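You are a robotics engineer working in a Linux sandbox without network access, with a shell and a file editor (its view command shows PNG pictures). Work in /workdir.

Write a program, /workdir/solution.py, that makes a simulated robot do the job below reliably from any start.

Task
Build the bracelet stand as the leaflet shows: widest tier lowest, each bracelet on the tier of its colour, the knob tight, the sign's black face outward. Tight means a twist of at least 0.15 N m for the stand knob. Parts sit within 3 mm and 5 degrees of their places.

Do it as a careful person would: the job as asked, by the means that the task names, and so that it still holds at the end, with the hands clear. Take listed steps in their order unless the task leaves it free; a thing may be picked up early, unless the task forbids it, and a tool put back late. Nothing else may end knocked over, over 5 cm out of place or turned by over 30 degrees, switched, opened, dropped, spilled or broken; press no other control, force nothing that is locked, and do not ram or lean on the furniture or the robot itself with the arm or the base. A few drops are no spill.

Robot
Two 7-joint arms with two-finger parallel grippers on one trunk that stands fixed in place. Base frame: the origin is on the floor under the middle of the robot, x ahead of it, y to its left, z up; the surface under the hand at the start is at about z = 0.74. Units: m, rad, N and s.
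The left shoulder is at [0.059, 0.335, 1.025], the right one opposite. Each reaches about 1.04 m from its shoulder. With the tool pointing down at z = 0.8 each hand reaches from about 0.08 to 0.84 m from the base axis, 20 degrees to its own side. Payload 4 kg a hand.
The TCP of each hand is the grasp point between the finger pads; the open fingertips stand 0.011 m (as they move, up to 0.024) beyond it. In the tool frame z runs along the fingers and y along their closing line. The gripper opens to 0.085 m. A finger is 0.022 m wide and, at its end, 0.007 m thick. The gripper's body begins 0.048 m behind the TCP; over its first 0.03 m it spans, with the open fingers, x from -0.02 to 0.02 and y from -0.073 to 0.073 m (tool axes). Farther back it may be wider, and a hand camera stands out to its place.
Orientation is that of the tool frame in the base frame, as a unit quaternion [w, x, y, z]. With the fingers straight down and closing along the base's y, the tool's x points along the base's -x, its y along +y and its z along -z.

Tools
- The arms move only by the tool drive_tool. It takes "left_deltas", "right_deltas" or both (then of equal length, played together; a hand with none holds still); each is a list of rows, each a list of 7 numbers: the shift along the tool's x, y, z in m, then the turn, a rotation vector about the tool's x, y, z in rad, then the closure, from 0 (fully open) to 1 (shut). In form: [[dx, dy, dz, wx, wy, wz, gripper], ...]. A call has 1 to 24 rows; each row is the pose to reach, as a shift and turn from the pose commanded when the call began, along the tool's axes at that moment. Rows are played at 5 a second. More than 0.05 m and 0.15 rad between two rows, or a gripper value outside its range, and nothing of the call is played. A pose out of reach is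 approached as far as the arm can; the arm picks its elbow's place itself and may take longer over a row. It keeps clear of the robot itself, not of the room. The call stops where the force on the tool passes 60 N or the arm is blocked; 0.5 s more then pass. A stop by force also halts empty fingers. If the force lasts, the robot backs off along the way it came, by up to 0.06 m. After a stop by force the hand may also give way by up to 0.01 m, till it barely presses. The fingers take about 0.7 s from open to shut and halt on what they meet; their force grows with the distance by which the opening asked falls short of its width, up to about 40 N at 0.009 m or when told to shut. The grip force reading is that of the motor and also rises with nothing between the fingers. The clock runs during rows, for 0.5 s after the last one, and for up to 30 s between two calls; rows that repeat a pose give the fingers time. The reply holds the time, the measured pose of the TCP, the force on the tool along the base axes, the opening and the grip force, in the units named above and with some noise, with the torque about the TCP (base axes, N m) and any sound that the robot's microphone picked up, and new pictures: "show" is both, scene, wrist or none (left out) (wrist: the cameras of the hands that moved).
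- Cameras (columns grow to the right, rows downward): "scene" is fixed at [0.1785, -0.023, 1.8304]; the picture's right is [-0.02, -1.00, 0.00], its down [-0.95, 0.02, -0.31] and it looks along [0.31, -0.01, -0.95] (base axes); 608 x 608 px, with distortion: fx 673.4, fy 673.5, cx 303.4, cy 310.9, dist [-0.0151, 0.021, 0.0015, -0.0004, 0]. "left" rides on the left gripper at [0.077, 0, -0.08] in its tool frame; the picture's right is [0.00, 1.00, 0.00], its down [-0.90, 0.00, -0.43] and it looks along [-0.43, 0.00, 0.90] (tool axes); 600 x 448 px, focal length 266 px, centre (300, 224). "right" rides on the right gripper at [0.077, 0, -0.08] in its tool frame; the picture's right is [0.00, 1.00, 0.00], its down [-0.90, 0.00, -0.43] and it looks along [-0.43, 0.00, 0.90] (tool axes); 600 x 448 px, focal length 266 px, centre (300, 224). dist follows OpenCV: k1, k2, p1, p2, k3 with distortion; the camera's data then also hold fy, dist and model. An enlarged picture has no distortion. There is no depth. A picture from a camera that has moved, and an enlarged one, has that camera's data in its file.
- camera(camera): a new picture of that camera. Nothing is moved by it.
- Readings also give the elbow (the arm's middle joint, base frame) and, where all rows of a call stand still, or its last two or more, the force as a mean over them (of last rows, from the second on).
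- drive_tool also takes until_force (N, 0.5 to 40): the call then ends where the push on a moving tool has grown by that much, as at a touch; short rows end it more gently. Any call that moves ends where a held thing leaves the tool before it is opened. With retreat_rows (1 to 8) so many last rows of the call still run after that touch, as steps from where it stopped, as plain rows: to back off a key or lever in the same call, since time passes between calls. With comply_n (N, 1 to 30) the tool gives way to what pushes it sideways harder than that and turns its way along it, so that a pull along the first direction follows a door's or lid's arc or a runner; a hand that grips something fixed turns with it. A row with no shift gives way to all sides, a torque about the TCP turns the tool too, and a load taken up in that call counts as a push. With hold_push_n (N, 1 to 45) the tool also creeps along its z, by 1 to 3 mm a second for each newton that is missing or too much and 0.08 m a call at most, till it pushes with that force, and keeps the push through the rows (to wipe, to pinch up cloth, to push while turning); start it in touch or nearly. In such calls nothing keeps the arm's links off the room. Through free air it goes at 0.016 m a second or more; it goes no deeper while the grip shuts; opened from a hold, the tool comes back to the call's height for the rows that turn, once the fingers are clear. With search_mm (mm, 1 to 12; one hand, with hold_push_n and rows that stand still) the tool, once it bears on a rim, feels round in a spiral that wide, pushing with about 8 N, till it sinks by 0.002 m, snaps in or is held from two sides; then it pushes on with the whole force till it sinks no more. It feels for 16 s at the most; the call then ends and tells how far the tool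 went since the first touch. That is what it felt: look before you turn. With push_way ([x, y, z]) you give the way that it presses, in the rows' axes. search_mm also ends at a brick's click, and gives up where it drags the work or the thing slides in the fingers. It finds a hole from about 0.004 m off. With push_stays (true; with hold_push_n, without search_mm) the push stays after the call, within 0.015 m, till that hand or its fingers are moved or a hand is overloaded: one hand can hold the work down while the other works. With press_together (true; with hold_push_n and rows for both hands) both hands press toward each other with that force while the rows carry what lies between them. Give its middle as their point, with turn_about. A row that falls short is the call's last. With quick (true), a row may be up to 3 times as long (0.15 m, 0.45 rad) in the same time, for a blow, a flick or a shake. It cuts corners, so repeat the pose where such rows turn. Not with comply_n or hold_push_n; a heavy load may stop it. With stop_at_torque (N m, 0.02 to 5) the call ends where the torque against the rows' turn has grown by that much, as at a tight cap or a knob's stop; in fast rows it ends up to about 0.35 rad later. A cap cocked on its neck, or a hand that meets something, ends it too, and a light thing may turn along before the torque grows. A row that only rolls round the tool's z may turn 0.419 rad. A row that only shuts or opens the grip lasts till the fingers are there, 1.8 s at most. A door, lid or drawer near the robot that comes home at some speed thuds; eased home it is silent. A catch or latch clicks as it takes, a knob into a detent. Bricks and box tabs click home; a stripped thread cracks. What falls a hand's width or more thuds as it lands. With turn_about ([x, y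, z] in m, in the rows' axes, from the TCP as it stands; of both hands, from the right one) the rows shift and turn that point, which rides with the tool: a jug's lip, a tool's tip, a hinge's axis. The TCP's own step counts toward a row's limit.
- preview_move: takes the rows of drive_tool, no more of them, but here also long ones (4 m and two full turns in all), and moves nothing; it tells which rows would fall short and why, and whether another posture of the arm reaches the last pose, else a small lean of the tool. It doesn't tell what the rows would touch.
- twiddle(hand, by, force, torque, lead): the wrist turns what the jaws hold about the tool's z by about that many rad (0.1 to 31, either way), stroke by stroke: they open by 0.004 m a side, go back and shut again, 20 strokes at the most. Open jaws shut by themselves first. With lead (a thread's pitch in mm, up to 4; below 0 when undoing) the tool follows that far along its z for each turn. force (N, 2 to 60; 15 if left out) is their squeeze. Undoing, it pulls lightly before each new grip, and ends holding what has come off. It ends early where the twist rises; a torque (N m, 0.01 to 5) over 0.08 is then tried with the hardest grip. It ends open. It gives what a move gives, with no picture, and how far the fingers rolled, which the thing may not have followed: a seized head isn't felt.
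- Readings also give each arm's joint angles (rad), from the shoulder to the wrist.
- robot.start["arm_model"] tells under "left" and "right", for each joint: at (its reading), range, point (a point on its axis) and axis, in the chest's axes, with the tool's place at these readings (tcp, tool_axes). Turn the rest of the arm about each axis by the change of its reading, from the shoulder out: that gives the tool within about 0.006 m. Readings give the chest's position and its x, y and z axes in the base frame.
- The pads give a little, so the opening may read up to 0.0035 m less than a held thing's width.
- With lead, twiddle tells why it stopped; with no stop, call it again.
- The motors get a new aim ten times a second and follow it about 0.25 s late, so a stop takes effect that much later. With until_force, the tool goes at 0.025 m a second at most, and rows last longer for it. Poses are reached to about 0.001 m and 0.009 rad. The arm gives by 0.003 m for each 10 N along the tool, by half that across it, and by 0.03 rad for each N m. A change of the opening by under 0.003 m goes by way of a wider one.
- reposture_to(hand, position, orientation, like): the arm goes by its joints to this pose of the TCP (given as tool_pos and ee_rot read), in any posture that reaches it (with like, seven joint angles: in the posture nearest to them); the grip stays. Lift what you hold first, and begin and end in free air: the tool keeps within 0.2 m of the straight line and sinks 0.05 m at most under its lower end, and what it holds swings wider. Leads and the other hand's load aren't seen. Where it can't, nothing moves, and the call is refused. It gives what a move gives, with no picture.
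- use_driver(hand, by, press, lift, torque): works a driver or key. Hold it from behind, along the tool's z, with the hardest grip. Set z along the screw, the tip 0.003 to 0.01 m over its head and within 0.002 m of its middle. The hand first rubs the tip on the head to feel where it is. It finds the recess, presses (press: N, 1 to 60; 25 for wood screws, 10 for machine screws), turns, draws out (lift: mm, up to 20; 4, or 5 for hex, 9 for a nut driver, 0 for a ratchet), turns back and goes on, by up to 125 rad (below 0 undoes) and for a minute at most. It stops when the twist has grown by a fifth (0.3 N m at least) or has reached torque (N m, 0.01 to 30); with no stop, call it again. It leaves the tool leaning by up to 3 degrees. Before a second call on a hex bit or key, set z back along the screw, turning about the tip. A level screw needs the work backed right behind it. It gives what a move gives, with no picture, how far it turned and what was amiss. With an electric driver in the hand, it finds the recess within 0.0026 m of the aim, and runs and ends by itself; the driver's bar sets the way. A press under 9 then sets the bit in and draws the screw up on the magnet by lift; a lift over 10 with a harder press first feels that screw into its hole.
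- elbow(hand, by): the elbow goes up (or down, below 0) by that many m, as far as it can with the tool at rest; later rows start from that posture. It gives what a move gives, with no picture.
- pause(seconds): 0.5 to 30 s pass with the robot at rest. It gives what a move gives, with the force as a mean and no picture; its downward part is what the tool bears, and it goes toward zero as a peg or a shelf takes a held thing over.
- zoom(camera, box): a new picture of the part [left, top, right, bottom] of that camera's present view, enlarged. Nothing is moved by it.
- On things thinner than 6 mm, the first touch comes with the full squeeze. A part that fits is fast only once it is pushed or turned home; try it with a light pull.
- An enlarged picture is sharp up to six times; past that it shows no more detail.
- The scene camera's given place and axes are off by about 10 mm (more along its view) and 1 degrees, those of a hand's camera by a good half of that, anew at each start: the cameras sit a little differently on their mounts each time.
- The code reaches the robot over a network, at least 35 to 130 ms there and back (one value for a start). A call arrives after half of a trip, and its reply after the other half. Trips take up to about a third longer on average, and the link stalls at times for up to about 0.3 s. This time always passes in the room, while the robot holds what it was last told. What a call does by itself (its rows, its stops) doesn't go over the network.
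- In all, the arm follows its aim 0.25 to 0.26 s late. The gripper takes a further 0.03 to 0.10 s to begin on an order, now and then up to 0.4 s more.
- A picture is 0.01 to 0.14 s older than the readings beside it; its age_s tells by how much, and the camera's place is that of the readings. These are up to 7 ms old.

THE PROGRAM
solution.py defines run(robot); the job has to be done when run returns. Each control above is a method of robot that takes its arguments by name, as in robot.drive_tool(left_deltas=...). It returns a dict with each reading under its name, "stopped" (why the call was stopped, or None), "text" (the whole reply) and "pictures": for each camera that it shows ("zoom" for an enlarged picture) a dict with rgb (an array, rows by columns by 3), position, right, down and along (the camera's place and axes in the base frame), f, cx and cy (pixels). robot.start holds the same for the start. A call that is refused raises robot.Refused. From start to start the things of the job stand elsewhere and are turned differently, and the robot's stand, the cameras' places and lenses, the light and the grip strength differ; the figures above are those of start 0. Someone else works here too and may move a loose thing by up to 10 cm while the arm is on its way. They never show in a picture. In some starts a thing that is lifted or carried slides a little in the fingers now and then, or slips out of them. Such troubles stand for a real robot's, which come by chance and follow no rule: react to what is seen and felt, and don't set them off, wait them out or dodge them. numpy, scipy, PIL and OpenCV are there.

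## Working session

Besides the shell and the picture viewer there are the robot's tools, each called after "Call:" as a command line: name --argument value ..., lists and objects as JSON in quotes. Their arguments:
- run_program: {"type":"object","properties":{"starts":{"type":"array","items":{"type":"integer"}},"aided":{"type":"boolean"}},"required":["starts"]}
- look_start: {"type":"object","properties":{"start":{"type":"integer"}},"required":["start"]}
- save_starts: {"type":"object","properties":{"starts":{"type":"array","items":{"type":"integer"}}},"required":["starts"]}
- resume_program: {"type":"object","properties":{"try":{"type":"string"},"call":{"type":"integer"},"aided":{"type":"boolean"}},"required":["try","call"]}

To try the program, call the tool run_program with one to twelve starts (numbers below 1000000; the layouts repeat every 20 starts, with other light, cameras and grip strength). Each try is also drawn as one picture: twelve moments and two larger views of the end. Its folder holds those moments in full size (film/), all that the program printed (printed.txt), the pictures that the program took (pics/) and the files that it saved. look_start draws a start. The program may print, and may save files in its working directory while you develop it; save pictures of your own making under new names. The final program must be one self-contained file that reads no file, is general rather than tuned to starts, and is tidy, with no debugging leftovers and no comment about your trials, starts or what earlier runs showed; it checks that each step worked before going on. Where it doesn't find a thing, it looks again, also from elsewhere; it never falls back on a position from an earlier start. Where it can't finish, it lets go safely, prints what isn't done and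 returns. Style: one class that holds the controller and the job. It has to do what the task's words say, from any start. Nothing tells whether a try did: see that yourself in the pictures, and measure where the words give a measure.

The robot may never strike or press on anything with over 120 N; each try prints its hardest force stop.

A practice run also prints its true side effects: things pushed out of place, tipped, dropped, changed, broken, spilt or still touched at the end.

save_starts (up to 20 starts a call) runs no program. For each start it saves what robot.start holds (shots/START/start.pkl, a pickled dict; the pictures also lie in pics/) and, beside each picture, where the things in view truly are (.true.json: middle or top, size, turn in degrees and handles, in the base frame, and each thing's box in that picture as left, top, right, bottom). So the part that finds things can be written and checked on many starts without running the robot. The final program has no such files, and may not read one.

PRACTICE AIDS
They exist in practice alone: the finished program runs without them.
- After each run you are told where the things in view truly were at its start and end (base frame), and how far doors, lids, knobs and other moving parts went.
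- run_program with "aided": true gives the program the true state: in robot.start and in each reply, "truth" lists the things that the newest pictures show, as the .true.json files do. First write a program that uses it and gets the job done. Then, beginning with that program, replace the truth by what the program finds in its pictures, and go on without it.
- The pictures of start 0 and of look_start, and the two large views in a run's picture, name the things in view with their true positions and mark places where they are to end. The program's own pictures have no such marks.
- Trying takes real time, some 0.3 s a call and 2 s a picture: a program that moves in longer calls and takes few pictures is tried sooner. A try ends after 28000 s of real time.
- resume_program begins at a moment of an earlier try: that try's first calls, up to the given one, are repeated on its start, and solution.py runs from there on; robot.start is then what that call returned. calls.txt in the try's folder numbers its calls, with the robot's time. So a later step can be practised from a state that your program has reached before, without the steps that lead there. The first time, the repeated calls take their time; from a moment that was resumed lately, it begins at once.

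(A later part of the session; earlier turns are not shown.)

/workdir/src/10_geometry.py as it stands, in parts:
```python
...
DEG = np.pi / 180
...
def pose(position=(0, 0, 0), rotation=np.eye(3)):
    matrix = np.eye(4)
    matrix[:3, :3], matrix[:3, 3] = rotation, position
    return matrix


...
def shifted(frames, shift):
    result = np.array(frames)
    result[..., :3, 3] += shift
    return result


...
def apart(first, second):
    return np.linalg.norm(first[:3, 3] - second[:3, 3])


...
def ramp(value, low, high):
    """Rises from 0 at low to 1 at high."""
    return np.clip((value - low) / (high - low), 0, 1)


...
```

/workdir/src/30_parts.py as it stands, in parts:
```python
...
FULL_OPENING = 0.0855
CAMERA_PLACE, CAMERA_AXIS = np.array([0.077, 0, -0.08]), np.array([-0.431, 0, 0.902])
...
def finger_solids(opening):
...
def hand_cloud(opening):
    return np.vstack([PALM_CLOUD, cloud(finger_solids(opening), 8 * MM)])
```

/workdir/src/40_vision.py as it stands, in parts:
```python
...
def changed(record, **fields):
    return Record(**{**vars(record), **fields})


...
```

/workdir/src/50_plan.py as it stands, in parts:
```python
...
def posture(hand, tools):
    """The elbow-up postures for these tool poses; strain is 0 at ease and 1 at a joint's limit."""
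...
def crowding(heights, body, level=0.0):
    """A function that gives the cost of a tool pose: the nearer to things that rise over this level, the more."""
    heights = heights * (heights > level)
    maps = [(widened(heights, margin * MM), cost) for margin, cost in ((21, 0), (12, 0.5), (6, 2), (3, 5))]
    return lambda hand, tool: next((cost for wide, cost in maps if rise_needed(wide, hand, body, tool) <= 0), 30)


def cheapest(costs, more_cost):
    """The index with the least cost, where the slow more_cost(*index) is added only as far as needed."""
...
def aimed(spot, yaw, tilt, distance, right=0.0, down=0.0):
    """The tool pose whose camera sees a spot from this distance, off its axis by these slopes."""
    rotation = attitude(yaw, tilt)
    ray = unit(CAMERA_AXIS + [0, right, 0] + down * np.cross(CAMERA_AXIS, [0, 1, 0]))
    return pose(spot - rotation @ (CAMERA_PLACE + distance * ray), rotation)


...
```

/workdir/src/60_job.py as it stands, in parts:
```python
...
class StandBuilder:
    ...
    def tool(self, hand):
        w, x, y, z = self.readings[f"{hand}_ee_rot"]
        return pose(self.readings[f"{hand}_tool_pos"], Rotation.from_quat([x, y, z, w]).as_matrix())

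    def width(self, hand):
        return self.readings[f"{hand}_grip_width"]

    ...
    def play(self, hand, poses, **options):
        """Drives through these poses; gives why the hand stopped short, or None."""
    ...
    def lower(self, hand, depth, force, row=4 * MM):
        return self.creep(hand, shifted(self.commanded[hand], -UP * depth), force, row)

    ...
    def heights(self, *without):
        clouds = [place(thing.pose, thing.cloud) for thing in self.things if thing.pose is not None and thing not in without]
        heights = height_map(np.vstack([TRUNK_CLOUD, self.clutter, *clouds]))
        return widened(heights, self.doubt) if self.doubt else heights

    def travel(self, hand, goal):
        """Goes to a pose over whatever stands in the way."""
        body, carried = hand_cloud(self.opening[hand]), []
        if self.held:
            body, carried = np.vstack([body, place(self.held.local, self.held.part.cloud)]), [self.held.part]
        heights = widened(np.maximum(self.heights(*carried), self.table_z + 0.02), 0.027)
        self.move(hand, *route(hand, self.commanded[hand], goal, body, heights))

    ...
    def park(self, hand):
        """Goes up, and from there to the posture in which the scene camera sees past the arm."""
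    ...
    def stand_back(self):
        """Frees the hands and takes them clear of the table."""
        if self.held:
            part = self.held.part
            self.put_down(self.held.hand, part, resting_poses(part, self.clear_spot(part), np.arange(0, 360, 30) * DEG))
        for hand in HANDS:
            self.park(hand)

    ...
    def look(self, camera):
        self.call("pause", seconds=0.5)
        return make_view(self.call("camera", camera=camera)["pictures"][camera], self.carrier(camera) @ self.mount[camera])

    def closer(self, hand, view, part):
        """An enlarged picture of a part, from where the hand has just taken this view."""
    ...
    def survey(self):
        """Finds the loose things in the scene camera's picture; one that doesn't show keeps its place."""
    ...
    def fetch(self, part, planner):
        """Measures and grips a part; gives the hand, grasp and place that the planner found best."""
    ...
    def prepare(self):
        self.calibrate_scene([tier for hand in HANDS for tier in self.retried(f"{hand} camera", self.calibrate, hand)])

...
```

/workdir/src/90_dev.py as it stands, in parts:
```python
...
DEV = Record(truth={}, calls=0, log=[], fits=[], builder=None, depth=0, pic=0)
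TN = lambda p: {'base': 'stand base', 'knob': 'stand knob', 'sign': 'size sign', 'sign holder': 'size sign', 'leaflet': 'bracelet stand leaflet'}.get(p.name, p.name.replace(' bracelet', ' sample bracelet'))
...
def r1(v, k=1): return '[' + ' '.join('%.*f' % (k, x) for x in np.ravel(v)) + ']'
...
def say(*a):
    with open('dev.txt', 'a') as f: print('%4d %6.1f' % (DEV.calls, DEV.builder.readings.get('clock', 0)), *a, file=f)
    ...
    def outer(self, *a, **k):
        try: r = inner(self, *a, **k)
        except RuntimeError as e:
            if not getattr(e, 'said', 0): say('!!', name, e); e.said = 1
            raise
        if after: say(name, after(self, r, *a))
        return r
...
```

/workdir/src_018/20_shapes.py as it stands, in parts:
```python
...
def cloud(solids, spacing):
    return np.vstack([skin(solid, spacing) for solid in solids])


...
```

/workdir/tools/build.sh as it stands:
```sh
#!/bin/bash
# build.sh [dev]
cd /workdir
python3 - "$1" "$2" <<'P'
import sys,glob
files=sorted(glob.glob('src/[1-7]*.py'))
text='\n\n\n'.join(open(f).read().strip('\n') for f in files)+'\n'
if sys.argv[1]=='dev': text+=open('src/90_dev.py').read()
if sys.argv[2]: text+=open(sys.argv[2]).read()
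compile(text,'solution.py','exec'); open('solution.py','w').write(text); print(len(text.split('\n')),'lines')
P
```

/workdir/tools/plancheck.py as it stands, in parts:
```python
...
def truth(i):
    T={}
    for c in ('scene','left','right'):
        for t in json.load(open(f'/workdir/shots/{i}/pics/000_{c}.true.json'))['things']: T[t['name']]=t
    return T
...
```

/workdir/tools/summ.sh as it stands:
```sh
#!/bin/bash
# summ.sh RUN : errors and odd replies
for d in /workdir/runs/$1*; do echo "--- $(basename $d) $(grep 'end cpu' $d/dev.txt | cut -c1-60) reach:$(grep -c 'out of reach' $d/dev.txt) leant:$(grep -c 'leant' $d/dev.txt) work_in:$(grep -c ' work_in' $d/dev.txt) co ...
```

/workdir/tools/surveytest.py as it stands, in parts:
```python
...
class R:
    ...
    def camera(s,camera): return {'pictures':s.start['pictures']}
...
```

Call:
run_program --starts '[100,101,102,104,105,106,112,115,116,117,118,119]' --aided true

```text
start 100: the program ran to its end; ended at 1110 s after 490 calls; force stops 0; side effects: none; picture: runs/019_start100/film.png
truly, at the start (base frame, m): stand base middle [0.456, -0.063, 0.757], turned -90.0 degrees; purple tier middle [0.427, 0.258, 0.761], turned -149.0 degrees; purple sample bracelet middle [0.59, -0.344, 0.749], turned 104.0 degrees; teal tier middle [0.523, -0.196, 0.761], turned -87.0 degrees; teal sample bracelet middle [0.409, 0.106, 0.749], turned -145.0 degrees; yellow tier middle [0.548, 0.1, 0.761], turned -74.0 degrees; yellow sample bracelet middle [0.399, -0.197, 0.749], turned 77.0 degrees; pink tier middle [0.392, -0.352, 0.761], turned -80.0 degrees; pink sample bracelet middle [0.677, 0.139, 0.749], turned -132.0 degrees; white tier middle [0.75, 0.271, 0.771], turned 135.0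 degrees; white sample bracelet middle [0.808, -0.344, 0.749], turned 17.0 degrees; top disc middle [0.654, -0.228, 0.749], turned 97.0 degrees; size sign middle [0.658, 0.025, 0.77], turned -90.0 degrees; stand knob middle [0.606, -0.078, 0.75], turned 65.0 degrees; red buckle socket middle [0.621, -0.523, 0.746], turned -175.0 degrees; thumb nut middle [0.713, -0.53, 0.747], turned -90.0 degrees
truly, at the end (base frame, m): stand base middle [0.456, -0.063, 0.757], turned -90.0 degrees; purple tier middle [0.475, -0.063, 0.785], turned 179.0 degrees; purple sample bracelet middle [0.477, -0.064, 0.782], turned -3.0 degrees; teal tier middle [0.475, -0.063, 0.818], turned -91.0 degrees; teal sample bracelet middle [0.477, -0.062, 0.815], turned 0.0 degrees; yellow tier middle [0.475, -0.063, 0.851], turned -90.0 degrees; pink tier middle [0.475, -0.063, 0.884], turned -90.0 degrees; white tier middle [0.475, -0.063, 0.927], turned 90.0 degrees; white sample bracelet middle [0.477, -0.063, 0.914], turned 2.0 degrees; top disc middle [0.474, -0.063, 0.938], turned 131.0 degrees; size sign middle [0.392, -0.064, 0.778], turned -90.0 degrees; stand knob middle [0.475, -0.063, 0.957], turned 97.0 degrees
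The stand is built.

start 101: the program ran to its end; ended at 1162 s after 502 calls; force stops 0; side effects: none; picture: runs/019_start101/film.png
truly, at the start (base frame, m): stand base middle [0.454, 0.007, 0.757], turned -93.0 degrees; purple tier middle [0.358, 0.346, 0.761], turned 90.0 degrees; purple sample bracelet middle [0.481, -0.275, 0.749], turned 123.0 degrees; teal tier middle [0.461, -0.138, 0.761], turned -77.0 degrees; teal sample bracelet middle [0.326, 0.178, 0.749], turned -16.0 degrees; yellow tier middle [0.486, 0.167, 0.761], turned 154.0 degrees; yellow sample bracelet middle [0.272, -0.018, 0.749], turned 170.0 degrees; pink tier middle [0.347, -0.298, 0.761], turned -104.0 degrees; pink sample bracelet middle [0.531, 0.301, 0.749], turned 115.0 degrees; white tier middle [0.642, 0.3, 0.771], turned -92.0 degrees; white sample bracelet middle [0.618, -0.226, 0.749], turned 18.0 degrees; top disc middle [0.631, -0.092, 0.749], turned -122.0 degrees; size sign middle [0.608, 0.075, 0.77], turned -90.0 degrees; stand knob middle [0.619, 0.213, 0.75], turned -159.0 degrees
truly, at the end (base frame, m): stand base middle [0.454, 0.007, 0.757], turned -94.0 degrees; purple tier middle [0.473, 0.006, 0.785], turned 85.0 degrees; purple sample bracelet middle [0.475, 0.006, 0.782], turned -7.0 degrees; teal tier middle [0.473, 0.006, 0.818], turned -94.0 degrees; teal sample bracelet middle [0.475, 0.006, 0.815], turned -6.0 degrees; yellow tier middle [0.473, 0.006, 0.851], turned 176.0 degrees; yellow sample bracelet middle [0.474, 0.006, 0.848], turned -4.0 degrees; pink tier middle [0.473, 0.007, 0.884], turned -93.0 degrees; pink sample bracelet middle [0.476, 0.006, 0.881], turned -3.0 degrees; white tier middle [0.473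, 0.006, 0.927], turned -93.0 degrees; white sample bracelet middle [0.476, 0.006, 0.914], turned -3.0 degrees; top disc middle [0.472, 0.007, 0.938], turned -102.0 degrees; size sign middle [0.39, 0.012, 0.778], turned -93.0 degrees; stand knob middle [0.473, 0.006, 0.957], turned -178.0 degrees; red buckle socket middle [0.571, -0.473, 0.746], turned -175.0 degrees
pink tier: it has been moved
The stand is built.

start 102: the program ran to its end; ended at 1183 s after 520 calls; force stops 0; side effects: none; picture: runs/019_start102/film.png
truly, at the start (base frame, m): stand base middle [0.435, 0.057, 0.757], turned -96.0 degrees; purple tier middle [0.287, 0.358, 0.761], turned -107.0 degrees; purple sample bracelet middle [0.396, -0.227, 0.749], turned 118.0 degrees; teal tier middle [0.454, -0.082, 0.761], turned -86.0 degrees; teal sample bracelet middle [0.303, 0.208, 0.749], turned 126.0 degrees; yellow tier middle [0.443, 0.246, 0.761], turned 1.0 degrees; yellow sample bracelet middle [0.255, -0.043, 0.749], turned 16.0 degrees; pink tier middle [0.225, -0.196, 0.761], turned -158.0 degrees; pink sample bracelet middle [0.454, 0.375, 0.749], turned 151.0 degrees; white tier middle [0.556, 0.256, 0.771], turned 174.0 degrees; white sample bracelet middle [0.52, -0.251, 0.749], turned -158.0 degrees; top disc middle [0.583, -0.054, 0.749], turned 100.0 degrees; size sign middle [0.558, 0.125, 0.77], turned -90.0 degrees; stand knob middle [0.272, 0.045, 0.75], turned 35.0 degrees; bracelet stand leaflet middle [0.789, 0.111, 0.873], turned -80.0 degrees; red buckle socket middle [0.521, -0.423, 0.746], turned -175.0 degrees
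truly, at the end (base frame, m): stand base middle [0.435, 0.057, 0.757], turned -96.0 degrees; purple tier middle [0.454, 0.055, 0.785], turned -98.0 degrees; purple sample bracelet middle [0.454, 0.055, 0.782], turned -8.0 degrees; teal tier middle [0.454, 0.056, 0.818], turned -97.0 degrees; teal sample bracelet middle [0.456, 0.055, 0.815], turned -6.0 degrees; yellow tier middle [0.454, 0.056, 0.851], turned -7.0 degrees; yellow sample bracelet middle [0.455, 0.055, 0.848], turned -6.0 degrees; pink tier middle [0.454, 0.056, 0.884], turned -96.0 degrees; pink sample bracelet middle [0.457, 0.056, 0.881], turned -8.0 degrees; white tier middle [0.454, 0.055, 0.927], turned 173.0 degrees; white sample bracelet middle [0.456, 0.055, 0.914], turned -4.0 degrees; top disc middle [0.455, 0.056, 0.938], turned 112.0 degrees; size sign middle [0.372, 0.064, 0.778], turned -96.0 degrees; stand knob middle [0.454, 0.055, 0.957], turned 53.0 degrees; red buckle socket middle [0.521, -0.423, 0.746], turned -175.0 degrees; cuff loom bed middle [0.555, -0.7, 0.761], turned -90.0 degrees
yellow tier: it slipped out of the fingers
The stand is built.

start 104: the program ran to its end; ended at 1277 s after 557 calls; force stops 0; side effects: none; picture: runs/019_start104/film.png
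truly, at the start (base frame, m): stand base middle [0.413, -0.097, 0.757], turned 90.0 degrees; purple tier middle [0.298, 0.22, 0.761], turned 0.0 degrees; purple sample bracelet middle [0.424, -0.482, 0.749], turned 175.0 degrees; teal tier middle [0.44, -0.3, 0.761], turned -1.0 degrees; teal sample bracelet middle [0.269, -0.127, 0.749], turned 73.0 degrees; yellow tier middle [0.366, 0.042, 0.761], turned -71.0 degrees; yellow sample bracelet middle [0.294, -0.299, 0.749], turned 94.0 degrees; pink tier middle [0.286, -0.442, 0.761], turned -157.0 degrees; pink sample bracelet middle [0.411, 0.201, 0.749], turned 85.0 degrees; white tier middle [0.575, 0.183, 0.771], turned 67.0 degrees; white sample bracelet middle [0.544, -0.435, 0.749], turned -153.0 degrees; top disc middle [0.575, -0.321, 0.749], turned 15.0 degrees; size sign middle [0.558, -0.025, 0.77], turned -90.0 degrees; stand knob middle [0.496, -0.213, 0.75], turned 6.0 degrees; bracelet stand leaflet middle [0.787, -0.185, 0.873], turned -83.0 degrees; red buckle socket middle [0.521, -0.573, 0.746], turned -175.0 degrees
truly, at the end (base frame, m): stand base middle [0.413, -0.097, 0.757], turned 90.0 degrees; purple tier middle [0.394, -0.097, 0.785], turned -1.0 degrees; purple sample bracelet middle [0.39, -0.096, 0.782], turned 178.0 degrees; teal tier middle [0.394, -0.096, 0.818], turned 0.0 degrees; teal sample bracelet middle [0.393, -0.097, 0.815], turned 179.0 degrees; yellow tier middle [0.394, -0.096, 0.851], turned -90.0 degrees; yellow sample bracelet middle [0.391, -0.095, 0.848], turned -179.0 degrees; pink tier middle [0.394, -0.096, 0.884], turned -90.0 degrees; pink sample bracelet middle [0.392, -0.096, 0.881], turned -179.0 degrees; white tier middle [0.394, -0.096, 0.927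], turned 90.0 degrees; white sample bracelet middle [0.392, -0.096, 0.914], turned -176.0 degrees; top disc middle [0.393, -0.096, 0.938], turned 50.0 degrees; size sign middle [0.477, -0.097, 0.778], turned 89.0 degrees; stand knob middle [0.394, -0.096, 0.957], turned 6.0 degrees; red buckle socket middle [0.521, -0.573, 0.746], turned -175.0 degrees
purple tier: it slipped out of the fingers
The stand is built.

start 105: the program ran to its end; ended at 1118 s after 499 calls; force stops 0; side effects: none; picture: runs/019_start105/film.png
truly, at the start (base frame, m): stand base middle [0.494, -0.05, 0.757], turned -90.0 degrees; purple tier middle [0.402, 0.214, 0.761], turned -126.0 degrees; purple sample bracelet middle [0.522, -0.323, 0.749], turned 132.0 degrees; teal tier middle [0.541, -0.193, 0.761], turned -81.0 degrees; teal sample bracelet middle [0.36, 0.065, 0.749], turned -89.0 degrees; yellow tier middle [0.571, 0.102, 0.761], turned 51.0 degrees; yellow sample bracelet middle [0.361, -0.197, 0.749], turned -176.0 degrees; pink tier middle [0.378, -0.333, 0.761], turned 32.0 degrees; pink sample bracelet middle [0.537, 0.236, 0.749], turned 89.0 degrees; white tier middle [0.651, 0.268, 0.771], turned -47.0 degrees; white sample bracelet middle [0.661, -0.28, 0.749], turned -88.0 degrees; top disc middle [0.666, -0.169, 0.749], turned 104.0 degrees; size sign middle [0.658, 0.025, 0.77], turned -90.0 degrees; stand knob middle [0.703, -0.059, 0.75], turned 74.0 degrees; red buckle socket middle [0.621, -0.523, 0.746], turned -175.0 degrees; bracelet stand leaflet middle [0.887, -0.091, 0.873], turned -101.0 degrees
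truly, at the end (base frame, m): stand base middle [0.494, -0.05, 0.757], turned -90.0 degrees; purple tier middle [0.513, -0.05, 0.785], turned -92.0 degrees; purple sample bracelet middle [0.513, -0.05, 0.782], turned -2.0 degrees; teal tier middle [0.513, -0.05, 0.818], turned -91.0 degrees; teal sample bracelet middle [0.514, -0.05, 0.815], turned -4.0 degrees; yellow tier middle [0.513, -0.05, 0.851], turned 88.0 degrees; yellow sample bracelet middle [0.515, -0.05, 0.848], turned -3.0 degrees; pink tier middle [0.513, -0.05, 0.884], turned 0.0 degrees; pink sample bracelet middle [0.513, -0.05, 0.881], turned -4.0 degrees; white tier middle [0.513, -0.05, 0.927], turned -91.0 degrees; top disc middle [0.513, -0.049, 0.938], turned 121.0 degrees; size sign middle [0.43, -0.049, 0.778], turned -91.0 degrees; stand knob middle [0.513, -0.05, 0.957], turned 60.0 degrees
The stand is built.

start 106: the program ran to its end; ended at 1203 s after 543 calls; force stops 0; side effects: none; picture: runs/019_start106/film.png
truly, at the start (base frame, m): stand base middle [0.318, 0.046, 0.757], turned 94.0 degrees; purple tier middle [0.291, 0.347, 0.761], turned -86.0 degrees; purple sample bracelet middle [0.418, -0.242, 0.749], turned 123.0 degrees; teal tier middle [0.44, -0.091, 0.761], turned -90.0 degrees; teal sample bracelet middle [0.303, 0.199, 0.749], turned 1.0 degrees; yellow tier middle [0.446, 0.232, 0.761], turned -63.0 degrees; yellow sample bracelet middle [0.275, -0.123, 0.749], turned -128.0 degrees; pink tier middle [0.247, -0.316, 0.761], turned -127.0 degrees; pink sample bracelet middle [0.437, 0.38, 0.749], turned 116.0 degrees; white tier middle [0.584, 0.338, 0.771], turned 120.0 degrees; white sample bracelet middle [0.634, -0.253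, 0.749], turned -3.0 degrees; top disc middle [0.556, 0.013, 0.749], turned 83.0 degrees; size sign middle [0.558, 0.125, 0.77], turned -90.0 degrees; stand knob middle [0.571, -0.179, 0.75], turned 114.0 degrees; bracelet stand leaflet middle [0.782, 0.143, 0.873], turned -85.0 degrees; red buckle socket middle [0.521, -0.423, 0.746], turned -175.0 degrees
truly, at the end (base frame, m): stand base middle [0.318, 0.046, 0.757], turned 94.0 degrees; purple tier middle [0.299, 0.044, 0.785], turned -88.0 degrees; purple sample bracelet middle [0.297, 0.045, 0.782], turned -178.0 degrees; teal tier middle [0.299, 0.044, 0.818], turned -87.0 degrees; teal sample bracelet middle [0.296, 0.043, 0.815], turned -178.0 degrees; yellow tier middle [0.298, 0.045, 0.851], turned -87.0 degrees; pink tier middle [0.298, 0.045, 0.884], turned -176.0 degrees; pink sample bracelet middle [0.295, 0.045, 0.881], turned -176.0 degrees; white tier middle [0.299, 0.045, 0.927], turned 93.0 degrees; top disc middle [0.299, 0.044, 0.938], turned 57.0 degrees; size sign middle [0.381, 0.05, 0.778], turned 94.0 degrees; stand knob middle [0.299, 0.045, 0.957], turned 114.0 degrees; red buckle socket middle [0.521, -0.423, 0.746], turned -175.0 degrees; cuff loom bed middle [0.554, -0.7, 0.761], turned -90.0 degrees; long post middle [0.62, -0.515, 0.77], turned -95.0 degrees
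white tier: it slipped out of the fingers
The stand is built.

start 112: the program ran to its end; ended at 1144 s after 525 calls; force stops 0; side effects: none; picture: runs/019_start112/film.png
truly, at the start (base frame, m): stand base middle [0.36, -0.106, 0.757], turned -87.0 degrees; purple tier middle [0.293, 0.248, 0.761], turned 126.0 degrees; purple sample bracelet middle [0.416, -0.381, 0.749], turned 131.0 degrees; teal tier middle [0.402, -0.25, 0.761], turned -90.0 degrees; teal sample bracelet middle [0.282, 0.069, 0.749], turned 69.0 degrees; yellow tier middle [0.414, 0.059, 0.761], turned -97.0 degrees; yellow sample bracelet middle [0.276, -0.246, 0.749], turned 136.0 degrees; pink tier middle [0.268, -0.435, 0.761], turned 75.0 degrees; pink sample bracelet middle [0.524, 0.201, 0.749], turned -126.0 degrees; white tier middle [0.689, 0.209, 0.771], turned 102.0 degrees; white sample bracelet middle [0.543, -0.428, 0.749], turned -107.0 degrees; top disc middle [0.587, -0.271, 0.749], turned 173.0 degrees; size sign middle [0.558, -0.025, 0.77], turned -90.0 degrees; stand knob middle [0.594, -0.181, 0.75], turned 126.0 degrees; red buckle socket middle [0.521, -0.573, 0.746], turned -175.0 degrees; bracelet stand leaflet middle [0.783, -0.096, 0.873], turned -100.0 degrees
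truly, at the end (base frame, m): stand base middle [0.36, -0.106, 0.757], turned -87.0 degrees; purple tier middle [0.379, -0.105, 0.785], turned 91.0 degrees; purple sample bracelet middle [0.381, -0.106, 0.782], turned 0.0 degrees; teal tier middle [0.38, -0.105, 0.818], turned -88.0 degrees; teal sample bracelet middle [0.381, -0.105, 0.815], turned 3.0 degrees; yellow tier middle [0.38, -0.105, 0.851], turned -88.0 degrees; pink tier middle [0.38, -0.105, 0.884], turned 92.0 degrees; pink sample bracelet middle [0.381, -0.105, 0.881], turned 3.0 degrees; white tier middle [0.38, -0.105, 0.927], turned 92.0 degrees; white sample bracelet middle [0.382, -0.105, 0.914], turned 3.0 degrees; top disc middle [0.379, -0.105, 0.938], turned -153.0 degrees; size sign middle [0.297, -0.11, 0.778], turned -88.0 degrees; stand knob middle [0.38, -0.105, 0.957], turned 127.0 degrees; red buckle socket middle [0.521, -0.573, 0.746], turned -175.0 degrees
The stand is built.

start 115: the program ran to its end; ended at 1245 s after 579 calls; force stops 0; side effects: none; picture: runs/019_start115/film.png
truly, at the start (base frame, m): stand base middle [0.485, -0.051, 0.757], turned -92.0 degrees; purple tier middle [0.351, 0.232, 0.761], turned -77.0 degrees; purple sample bracelet middle [0.485, -0.33, 0.749], turned 136.0 degrees; teal tier middle [0.495, -0.193, 0.761], turned -84.0 degrees; teal sample bracelet middle [0.367, 0.08, 0.749], turned -15.0 degrees; yellow tier middle [0.498, 0.104, 0.761], turned -87.0 degrees; yellow sample bracelet middle [0.328, -0.234, 0.749], turned -106.0 degrees; pink tier middle [0.324, -0.369, 0.761], turned -43.0 degrees; pink sample bracelet middle [0.507, 0.24, 0.749], turned -92.0 degrees; white tier middle [0.653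, 0.24, 0.771], turned 166.0 degrees; white sample bracelet middle [0.636, -0.434, 0.749], turned -47.0 degrees; top disc middle [0.655, -0.236, 0.749], turned -124.0 degrees; size sign middle [0.608, 0.025, 0.77], turned -90.0 degrees; stand knob middle [0.295, -0.079, 0.75], turned -36.0 degrees; bracelet stand leaflet middle [0.836, -0.02, 0.873], turned -90.0 degrees; red buckle socket middle [0.571, -0.523, 0.746], turned -175.0 degrees
truly, at the end (base frame, m): stand base middle [0.485, -0.051, 0.757], turned -92.0 degrees; purple tier middle [0.504, -0.052, 0.785], turned -94.0 degrees; purple sample bracelet middle [0.505, -0.052, 0.782], turned -3.0 degrees; teal tier middle [0.503, -0.052, 0.818], turned -94.0 degrees; teal sample bracelet middle [0.505, -0.05, 0.815], turned -3.0 degrees; yellow tier middle [0.503, -0.052, 0.851], turned -93.0 degrees; yellow sample bracelet middle [0.505, -0.052, 0.848], turned -3.0 degrees; pink tier middle [0.503, -0.052, 0.884], turned -3.0 degrees; pink sample bracelet middle [0.505, -0.052, 0.881], turned -4.0 degrees; white tier middle [0.503, -0.052, 0.927], turned 177.0 degrees; top disc middle [0.503, -0.052, 0.938], turned -103.0 degrees; size sign middle [0.421, -0.049, 0.778], turned -92.0 degrees; stand knob middle [0.503, -0.052, 0.957], turned -88.0 degrees; red buckle socket middle [0.571, -0.523, 0.746], turned -175.0 degrees
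The stand is built.

start 116: the program ran to its end; ended at 1165 s after 502 calls; force stops 0; side effects: none; picture: runs/019_start116/film.png
truly, at the start (base frame, m): stand base middle [0.431, 0.041, 0.757], turned -90.0 degrees; purple tier middle [0.285, 0.351, 0.761], turned 175.0 degrees; purple sample bracelet middle [0.433, -0.228, 0.749], turned 107.0 degrees; teal tier middle [0.422, -0.095, 0.761], turned -80.0 degrees; teal sample bracelet middle [0.29, 0.204, 0.749], turned -20.0 degrees; yellow tier middle [0.449, 0.22, 0.761], turned -72.0 degrees; yellow sample bracelet middle [0.26, 0.007, 0.749], turned 81.0 degrees; pink tier middle [0.281, -0.223, 0.761], turned 32.0 degrees; pink sample bracelet middle [0.484, 0.375, 0.749], turned 105.0 degrees; white tier middle [0.643, 0.313, 0.771], turned -66.0 degrees; white sample bracelet middle [0.649, -0.333, 0.749], turned -127.0 degrees; top disc middle [0.56, -0.169, 0.749], turned 82.0 degrees; size sign middle [0.558, 0.125, 0.77], turned -90.0 degrees; stand knob middle [0.314, -0.12, 0.75], turned -51.0 degrees; bracelet stand leaflet middle [0.78, -0.035, 0.873], turned -92.0 degrees
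truly, at the end (base frame, m): stand base middle [0.431, 0.041, 0.757], turned -90.0 degrees; purple tier middle [0.45, 0.041, 0.785], turned 179.0 degrees; purple sample bracelet middle [0.451, 0.04, 0.782], turned -2.0 degrees; teal tier middle [0.45, 0.041, 0.818], turned -91.0 degrees; teal sample bracelet middle [0.452, 0.041, 0.815], turned -4.0 degrees; yellow tier middle [0.45, 0.041, 0.851], turned -90.0 degrees; yellow sample bracelet middle [0.451, 0.04, 0.848], turned -1.0 degrees; pink tier middle [0.45, 0.041, 0.884], turned 90.0 degrees; pink sample bracelet middle [0.452, 0.041, 0.881], turned 0.0 degrees; white tier middle [0.45, 0.041, 0.927], turned -90.0 degrees; top disc middle [0.451, 0.041, 0.938], turned 100.0 degrees; size sign middle [0.367, 0.041, 0.778], turned -90.0 degrees; stand knob middle [0.45, 0.041, 0.957], turned -5.0 degrees; red buckle socket middle [0.521, -0.423, 0.746], turned -175.0 degrees; cuff loom bed middle [0.554, -0.7, 0.761], turned -90.0 degrees; long post middle [0.62, -0.515, 0.77], turned -95.0 degrees
The stand is built.

start 117: the program ran to its end; ended at 1115 s after 481 calls; force stops 0; side effects: none; picture: runs/019_start117/film.png
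truly, at the start (base frame, m): stand base middle [0.513, -0.051, 0.757], turned -84.0 degrees; purple tier middle [0.355, 0.19, 0.761], turned 127.0 degrees; purple sample bracelet middle [0.525, -0.376, 0.749], turned -94.0 degrees; teal tier middle [0.487, -0.246, 0.761], turned -75.0 degrees; teal sample bracelet middle [0.348, 0.039, 0.749], turned 47.0 degrees; yellow tier middle [0.519, 0.107, 0.761], turned -126.0 degrees; yellow sample bracelet middle [0.362, -0.202, 0.749], turned -79.0 degrees; pink tier middle [0.387, -0.43, 0.761], turned 157.0 degrees; pink sample bracelet middle [0.558, 0.258, 0.749], turned -70.0 degrees; white tier middle [0.698, 0.255, 0.771], turned -175.0 degrees; white sample bracelet middle [0.695, -0.385, 0.749], turned 167.0 degrees; top disc middle [0.674, -0.2, 0.749], turned 95.0 degrees; size sign middle [0.658, 0.025, 0.77], turned -90.0 degrees; stand knob middle [0.653, -0.282, 0.75], turned 144.0 degrees; red buckle socket middle [0.621, -0.523, 0.746], turned -175.0 degrees; thumb nut middle [0.713, -0.53, 0.747], turned -90.0 degrees
truly, at the end (base frame, m): stand base middle [0.513, -0.051, 0.757], turned -84.0 degrees; purple tier middle [0.532, -0.049, 0.785], turned 94.0 degrees; purple sample bracelet middle [0.536, -0.049, 0.782], turned 2.0 degrees; teal tier middle [0.532, -0.049, 0.818], turned -85.0 degrees; teal sample bracelet middle [0.534, -0.049, 0.815], turned 4.0 degrees; yellow tier middle [0.532, -0.049, 0.851], turned -85.0 degrees; yellow sample bracelet middle [0.536, -0.05, 0.848], turned 7.0 degrees; pink tier middle [0.532, -0.049, 0.884], turned -174.0 degrees; pink sample bracelet middle [0.534, -0.05, 0.881], turned 5.0 degrees; white tier middle [0.532, -0.048, 0.927], turned -174.0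 degrees; top disc middle [0.532, -0.048, 0.938], turned 108.0 degrees; size sign middle [0.45, -0.058, 0.778], turned -85.0 degrees; stand knob middle [0.532, -0.048, 0.957], turned 150.0 degrees
The stand is built.

start 118: the program ran to its end; ended at 1240 s after 545 calls; force stops 0; side effects: none; picture: runs/019_start118/film.png
truly, at the start (base frame, m): stand base middle [0.402, -0.052, 0.757], turned -90.0 degrees; purple tier middle [0.301, 0.254, 0.761], turned 22.0 degrees; purple sample bracelet middle [0.434, -0.403, 0.749], turned -101.0 degrees; teal tier middle [0.449, -0.204, 0.761], turned -91.0 degrees; teal sample bracelet middle [0.238, -0.065, 0.749], turned 167.0 degrees; yellow tier middle [0.468, 0.12, 0.761], turned -82.0 degrees; yellow sample bracelet middle [0.31, -0.196, 0.749], turned -6.0 degrees; pink tier middle [0.301, -0.373, 0.761], turned 58.0 degrees; pink sample bracelet middle [0.445, 0.281, 0.749], turned 109.0 degrees; white tier middle [0.592, 0.273, 0.771], turned 150.0 degrees; white sample bracelet middle [0.687, -0.312, 0.749], turned 20.0 degrees; top disc middle [0.596, -0.182, 0.749], turned 89.0 degrees; size sign middle [0.558, 0.025, 0.77], turned -90.0 degrees; stand knob middle [0.61, 0.075, 0.75], turned 28.0 degrees; bracelet stand leaflet middle [0.784, 0.012, 0.873], turned -92.0 degrees; red buckle socket middle [0.521, -0.523, 0.746], turned -175.0 degrees
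truly, at the end (base frame, m): stand base middle [0.402, -0.052, 0.757], turned -90.0 degrees; purple tier middle [0.421, -0.052, 0.785], turned -1.0 degrees; purple sample bracelet middle [0.423, -0.051, 0.782], turned -2.0 degrees; teal tier middle [0.422, -0.051, 0.818], turned -91.0 degrees; teal sample bracelet middle [0.423, -0.051, 0.815], turned -2.0 degrees; yellow tier middle [0.422, -0.051, 0.851], turned -90.0 degrees; pink tier middle [0.422, -0.051, 0.884], turned 90.0 degrees; pink sample bracelet middle [0.425, -0.051, 0.881], turned -2.0 degrees; white tier middle [0.422, -0.051, 0.927], turned 90.0 degrees; white sample bracelet middle [0.426, -0.051, 0.914], turned 1.0 degrees; top disc middle [0.422, -0.052, 0.938], turned 120.0 degrees; size sign middle [0.338, -0.053, 0.778], turned -90.0 degrees; stand knob middle [0.422, -0.051, 0.957], turned 87.0 degrees; red buckle socket middle [0.521, -0.523, 0.746], turned -175.0 degrees
teal tier: it slipped out of the fingers
The stand is built.

start 119: the program ran to its end; ended at 1117 s after 476 calls; force stops 0; side effects: none; picture: runs/019_start119/film.png
truly, at the start (base frame, m): stand base middle [0.557, 0.057, 0.757], turned -86.0 degrees; purple tier middle [0.437, 0.372, 0.761], turned 23.0 degrees; purple sample bracelet middle [0.591, -0.222, 0.749], turned 89.0 degrees; teal tier middle [0.581, -0.084, 0.761], turned 86.0 degrees; teal sample bracelet middle [0.4, 0.125, 0.749], turned 173.0 degrees; yellow tier middle [0.526, 0.217, 0.761], turned -94.0 degrees; yellow sample bracelet middle [0.424, -0.128, 0.749], turned 17.0 degrees; pink tier middle [0.453, -0.286, 0.761], turned -172.0 degrees; pink sample bracelet middle [0.631, 0.374, 0.749], turned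 7.0 degrees; white tier middle [0.82, 0.37, 0.771], turned 81.0 degrees; white sample bracelet middle [0.716, -0.288, 0.749], turned 170.0 degrees; top disc middle [0.722, -0.093, 0.749], turned 12.0 degrees; size sign middle [0.708, 0.125, 0.77], turned -90.0 degrees; stand knob middle [0.708, 0.043, 0.75], turned -122.0 degrees
truly, at the end (base frame, m): stand base middle [0.557, 0.057, 0.757], turned -86.0 degrees; purple tier middle [0.576, 0.058, 0.785], turned 3.0 degrees; purple sample bracelet middle [0.577, 0.058, 0.782], turned 1.0 degrees; teal tier middle [0.576, 0.059, 0.818], turned 93.0 degrees; teal sample bracelet middle [0.578, 0.059, 0.815], turned 2.0 degrees; yellow tier middle [0.577, 0.059, 0.851], turned -86.0 degrees; yellow sample bracelet middle [0.578, 0.058, 0.848], turned 6.0 degrees; pink tier middle [0.577, 0.059, 0.884], turned -176.0 degrees; pink sample bracelet middle [0.579, 0.06, 0.881], turned 3.0 degrees; white tier middle [0.577, 0.059, 0.927], turned 4.0 degrees; top disc middle [0.577, 0.059, 0.938], turned 38.0 degrees; size sign middle [0.493, 0.053, 0.778], turned -86.0 degrees; stand knob middle [0.577, 0.059, 0.957], turned -152.0 degrees
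The stand is built.
```

```bash
cd /workdir; tools/summ.sh 019; python3 tools/yaw.py 019; python3 tools/events.py 019; cat tools/yaw.py; grep -h ' align' runs/019_start1{00,05,17}/dev.txt
```

```text
--- 019_start100  490 1110.2 end cpu 181 real 2242 reach:0 leant:0 work_in:0 corr:0
--- 019_start101  502 1161.9 end cpu 200 real 2264 reach:0 leant:0 work_in:1 corr:0
 246  516.0 !! pick it has been moved
--- 019_start102  520 1183.2 end cpu 205 real 2321 reach:0 leant:0 work_in:2 corr:1
 190  412.1    heard: thud | stopped in row 9 (left hand): the held thing left the tool; the commanded pose is
 190  412.1 !! play it slipped out of the fingers
--- 019_start104  557 1277.0 end cpu 205 real 2410 reach:1 leant:0 work_in:3 corr:0
  94  230.0    stopped in row 8 (right hand): the held thing left the tool; the commanded pose is now the meas
  94  230.0 !! play it slipped out of the fingers
--- 019_start105  499 1117.6 end cpu 199 real 2292 reach:1 leant:0 work_in:0 corr:1
--- 019_start106  543 1203.1 end cpu 184 real 2305 reach:1 leant:0 work_in:1 corr:1
 333  644.5    stopped in row 10 (left hand): the held thing left the tool; the commanded pose is now the meas
 333  644.5 !! play it slipped out of the fingers
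--- 019_start112  525 1144.0 end cpu 177 real 2247 reach:0 leant:0 work_in:1 corr:2
--- 019_start115  579 1244.7 end cpu 207 real 2508 reach:0 leant:0 work_in:4 corr:4
--- 019_start116  502 1164.6 end cpu 199 real 2319 reach:0 leant:0 work_in:0 corr:1
--- 019_start117  481 1114.6 end cpu 191 real 2236 reach:0 leant:0 work_in:1 corr:0
--- 019_start118  545 1239.8 end cpu 200 real 2394 reach:0 leant:0 work_in:2 corr:1
 137  291.2 !! play it slipped out of the fingers
 138  292.0    stopped in row 1 (right hand): the held thing left the tool; the commanded pose is now the meas
--- 019_start119  476 1116.7 end cpu 187 real 2259 reach:1 leant:0 work_in:1 corr:0
19_start100  pre T  -2  -4  -6  -9 -10 B  -5  -1  -1  -6  -8 | end T  -1  -1   0   0   0 B  -3   0   1  -3   2
19_start101  pre T  -3  -5  -7  -9 -12 B  -5  -3  -8  -9 -11 | end T  -1   0   0   1   1 B  -3  -2   0   1   1
19_start102  pre T  -2  -5  -7  -9 -11 B  -3   0  -2  -5  -8 | end T  -2  -1  -1   0  -1 B  -2   0   0  -2   2
19_start104  pre T  -3  -5  -7  -9 -11 B  -4  -4  -6  -8  -6 | end T  -1   0   0   0   0 B  -2  -1   1   1   4
19_start105  pre T  -2  -4  -7  -9 -11 B  -2  -5   2  -6  -8 | end T  -2  -1  -2   0  -1 B  -2  -4  -3  -4   2
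19_start106  pre T  -2  -3  -5  -8 -10 B   0  -2  -1  -7  -1 | end T  -2  -1  -1   0  -1 B  -2  -2   0   0   0
19_start112  pre T  -2  -5  -7  -9 -11 B  -2   0  -1  -8 -10 | end T  -2  -1  -1  -1  -1 B  -3   0   0   0   0
19_start115  pre T  -2  -4  -6  -9 -11 B  -1   3   0 -10   0 | end T  -2  -2  -1  -1  -1 B  -1  -1  -1  -2   1
19_start116  pre T  -2  -4  -7  -9 -11 B  -3  -2  -3  -4  -2 | end T  -1  -1   0   0   0 B  -2  -4  -1   0   1
19_start117  pre T  -2  -4  -7  -9 -11 B  -3  -2   1  -2  -2 | end T  -2  -1  -1   0   0 B  -4  -2   1  -1  -1
19_start118  pre T  -2  -4  -6  -9 -11 B  -1  -1   4  -4  -1 | end T  -1  -1   0   0   0 B  -2  -2   3  -2   1
19_start119  pre T  -2  -4  -7  -9 -11 B  -4  -3   1  -3   0 | end T  -1  -1   0   0   0 B  -3  -2   2  -1   1
019_start100 
019_start101 244 pink tier 85mm
019_start102 190 <thud>
019_start104 94 <left>
019_start105 
019_start106 333 <left>
019_start112 
019_start115 
019_start116 
019_start117 
019_start118 138 <left>
019_start119 
exec(open('/workdir/tools/dev.py').read())
import sys
for d in sorted(glob.glob('/workdir/runs/%s*'%sys.argv[1])):
    D=pickle.load(open(d+'/log.pkl','rb')); T={}; first={}
    def rel(T):
        B=truepose(PARTS['base'],T['stand base']); o={}
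        for n,p in PARTS.items():
            if p.kind in('tier','bracelet') and TN(p) in T:
                r=inverse(B@p.seat)@truepose(p,T[TN(p)])
                if np.linalg.norm(r[:3,3])<0.006: o[n]=round(np.degrees(wrapped(yaw_of(r),2*np.pi/p.repeats)))
        return o
    pre=None
    for e in D['log']:
        t=e['reply'].get('truth') or []
        for x in (t if isinstance(t,list) else t['things']): T[x['name']]=x
        if 'stand base' not in T: continue
        if e['control']=='twiddle' and pre is None: pre=rel(T)
        if t:
            for k,v in rel(T).items(): first.setdefault(k,v)
    last=rel(T); f=lambda o,k:' '.join('%3s'%o.get(c+k,'-') for c in TIER_COLOURS) if o else ''
    print(d[-11:].ljust(12),'pre T',f(pre,' tier'),'B',f(pre,' bracelet'),'| end T',f(last,' tier'),'B',f(last,' bracelet'))
  79  179.9 align -1
 142  291.7 align 0 0
 203  409.2 align 0 0 0
 266  528.3 align 0 1 1 1
 332  649.0 align -2 -2 -2 -3 -3
  77  182.3 align -1
 139  298.3 align 1 1
 217  436.4 align 1 1 1
 278  553.0 align 1 1 2 1
 340  671.5 align -2 -2 -3 -3 -3
  84  195.0 align 0
 143  308.0 align -1 0
 205  427.6 align -1 -1 -1
 268  548.2 align -1 -1 -1 -1
 330  665.5 align -2 -2 -1 -2 -1
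```

```bash
cd /workdir && rm -rf src_019 && cp -r src src_019
cat > exp/drops.py <<'E'
def side_view(b,hand,spot,eyes):
    opts=[(aimed(spot,yaw,tilt*DEG,d),rank*0.7+c) for yaw in np.arange(0,360,15)*DEG for rank,tilt in enumerate((15,3,-10)) for d,c in ((0.21,0),(0.3,1.5))]
    tools,costs=(np.array(c) for c in zip(*opts))
    arm=posture(hand,tools); costs=costs+arm.effort+0.2*np.abs(arm.roll-posture(hand,b.commanded[hand]).roll)
    rays=tools[:,:3,:3]@CAMERA_AXIS
    for e in eyes: costs+=4*ramp(rays@e,0.55,1)
    sight=CAMERA_PLACE+np.outer(np.arange(0,0.15,0.005),CAMERA_AXIS)
    crowd=crowding(b.heights(),np.vstack([hand_cloud(FULL_OPENING),sight]))
    return tools[cheapest(costs,lambda i:crowd(hand,tools[i]))]
def bare(v): return dict(n=v.n,view={k:x for k,x in vars(v).items() if k not in('rgb','channels','n')})
def experiment(b):
    b.prepare(); b.survey(); rng=np.random.default_rng(int(abs(b.base.pose[0,3]*1e4+b.base.pose[1,3]*1e3))); cases=[]
    k=rng.permutation(5)
    for part in (b.knob,b.sign,b.tiers[k[0]],b.bracelets[k[1]],b.disc,b.tiers[k[2]],b.tiers[k[3]]):
        try:
            b.stand_back(); before=b.survey(); say('==== drop',part.name)
            hand,grasp,seat=b.fetch(part,b.plan)
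            b.lower(hand,-0.025,20); here=part.pose[:3,3].copy()
            others=[t for t in b.things if t.pose is not None and t is not part and t.kind not in('leaflet',) and t.pose[0,3]<0.66 and apart(t.pose,part.pose)<0.3]
            if part.kind in('knob','sign') or not others:
                spot=here+(b.base.pose[:3,3]-here)*rng.uniform(0,0.6); spot[2]=b.table_z+rng.uniform(0.07,0.2)
            else:
                o=others[rng.integers(len(others))]; a=rng.uniform(0,6.28)
                spot=o.pose[:3,3]+np.array([np.cos(a),np.sin(a),0])*(rng.uniform(0.02,0.08)+0.03*(o is b.base)); spot[2]=b.table_z+rng.uniform(0.08,0.2)
            b.travel(hand,shifted(b.commanded[hand],spot-here))
            b.held=None; b.opening[hand]=min(b.width(hand)+0.012,FULL_OPENING); part.pose=None
            b.play(hand,[shifted(b.commanded[hand],rng.normal(0,0.008,3)*i) for i in (1,2,3)])
            b.park(hand); fell=part; b.things.remove(part)
            after=b.survey(); t=DEV.truth[TN(part)]; c=np.array(t['centre'])
            say('#### fell',part.name,'from',r1(spot*1e3,0),'at',t['centre'],'tilt',t['tilt'],'yaw',t['yaw'],t['foot_top_z'])
            case=dict(part=part.name,spot=spot,before=bare(before),after=bare(after),table_z=b.table_z,poses={t.name:t.pose for t in b.things},views=[],zooms=[])
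            hand='left' if c[1]>0 else 'right'; eyes=[]
            if c[2]>0.7:
                part.pose=pose(c-part.cloud.mean(0))
                for _ in range(3):
                    b.travel(hand,side_view(b,hand,c+rng.normal(0,0.004,3),eyes)); v=b.look(hand); eyes.append(v.camera[:3,2])
                    case['views'].append(bare(changed(v,covers=[(finger_solids(b.width(hand)),b.tool(hand))]))); case['zooms'].append(bare(b.closer(hand,v,part)))
                case['truth']=dict(DEV.truth); cases.append(case); pickle.dump(cases,open('cases.pkl','wb'))
            b.things.append(part)
            if t['tilt']>5 or t['foot_top_z'][0]>0.745: part.mounted=True
        except RuntimeError as e: say('!! exp',e)
        if part not in b.things: b.things.append(part)
    b.stand_back()
E
tools/build.sh dev exp/drops.py
```

```text
1735 lines
```

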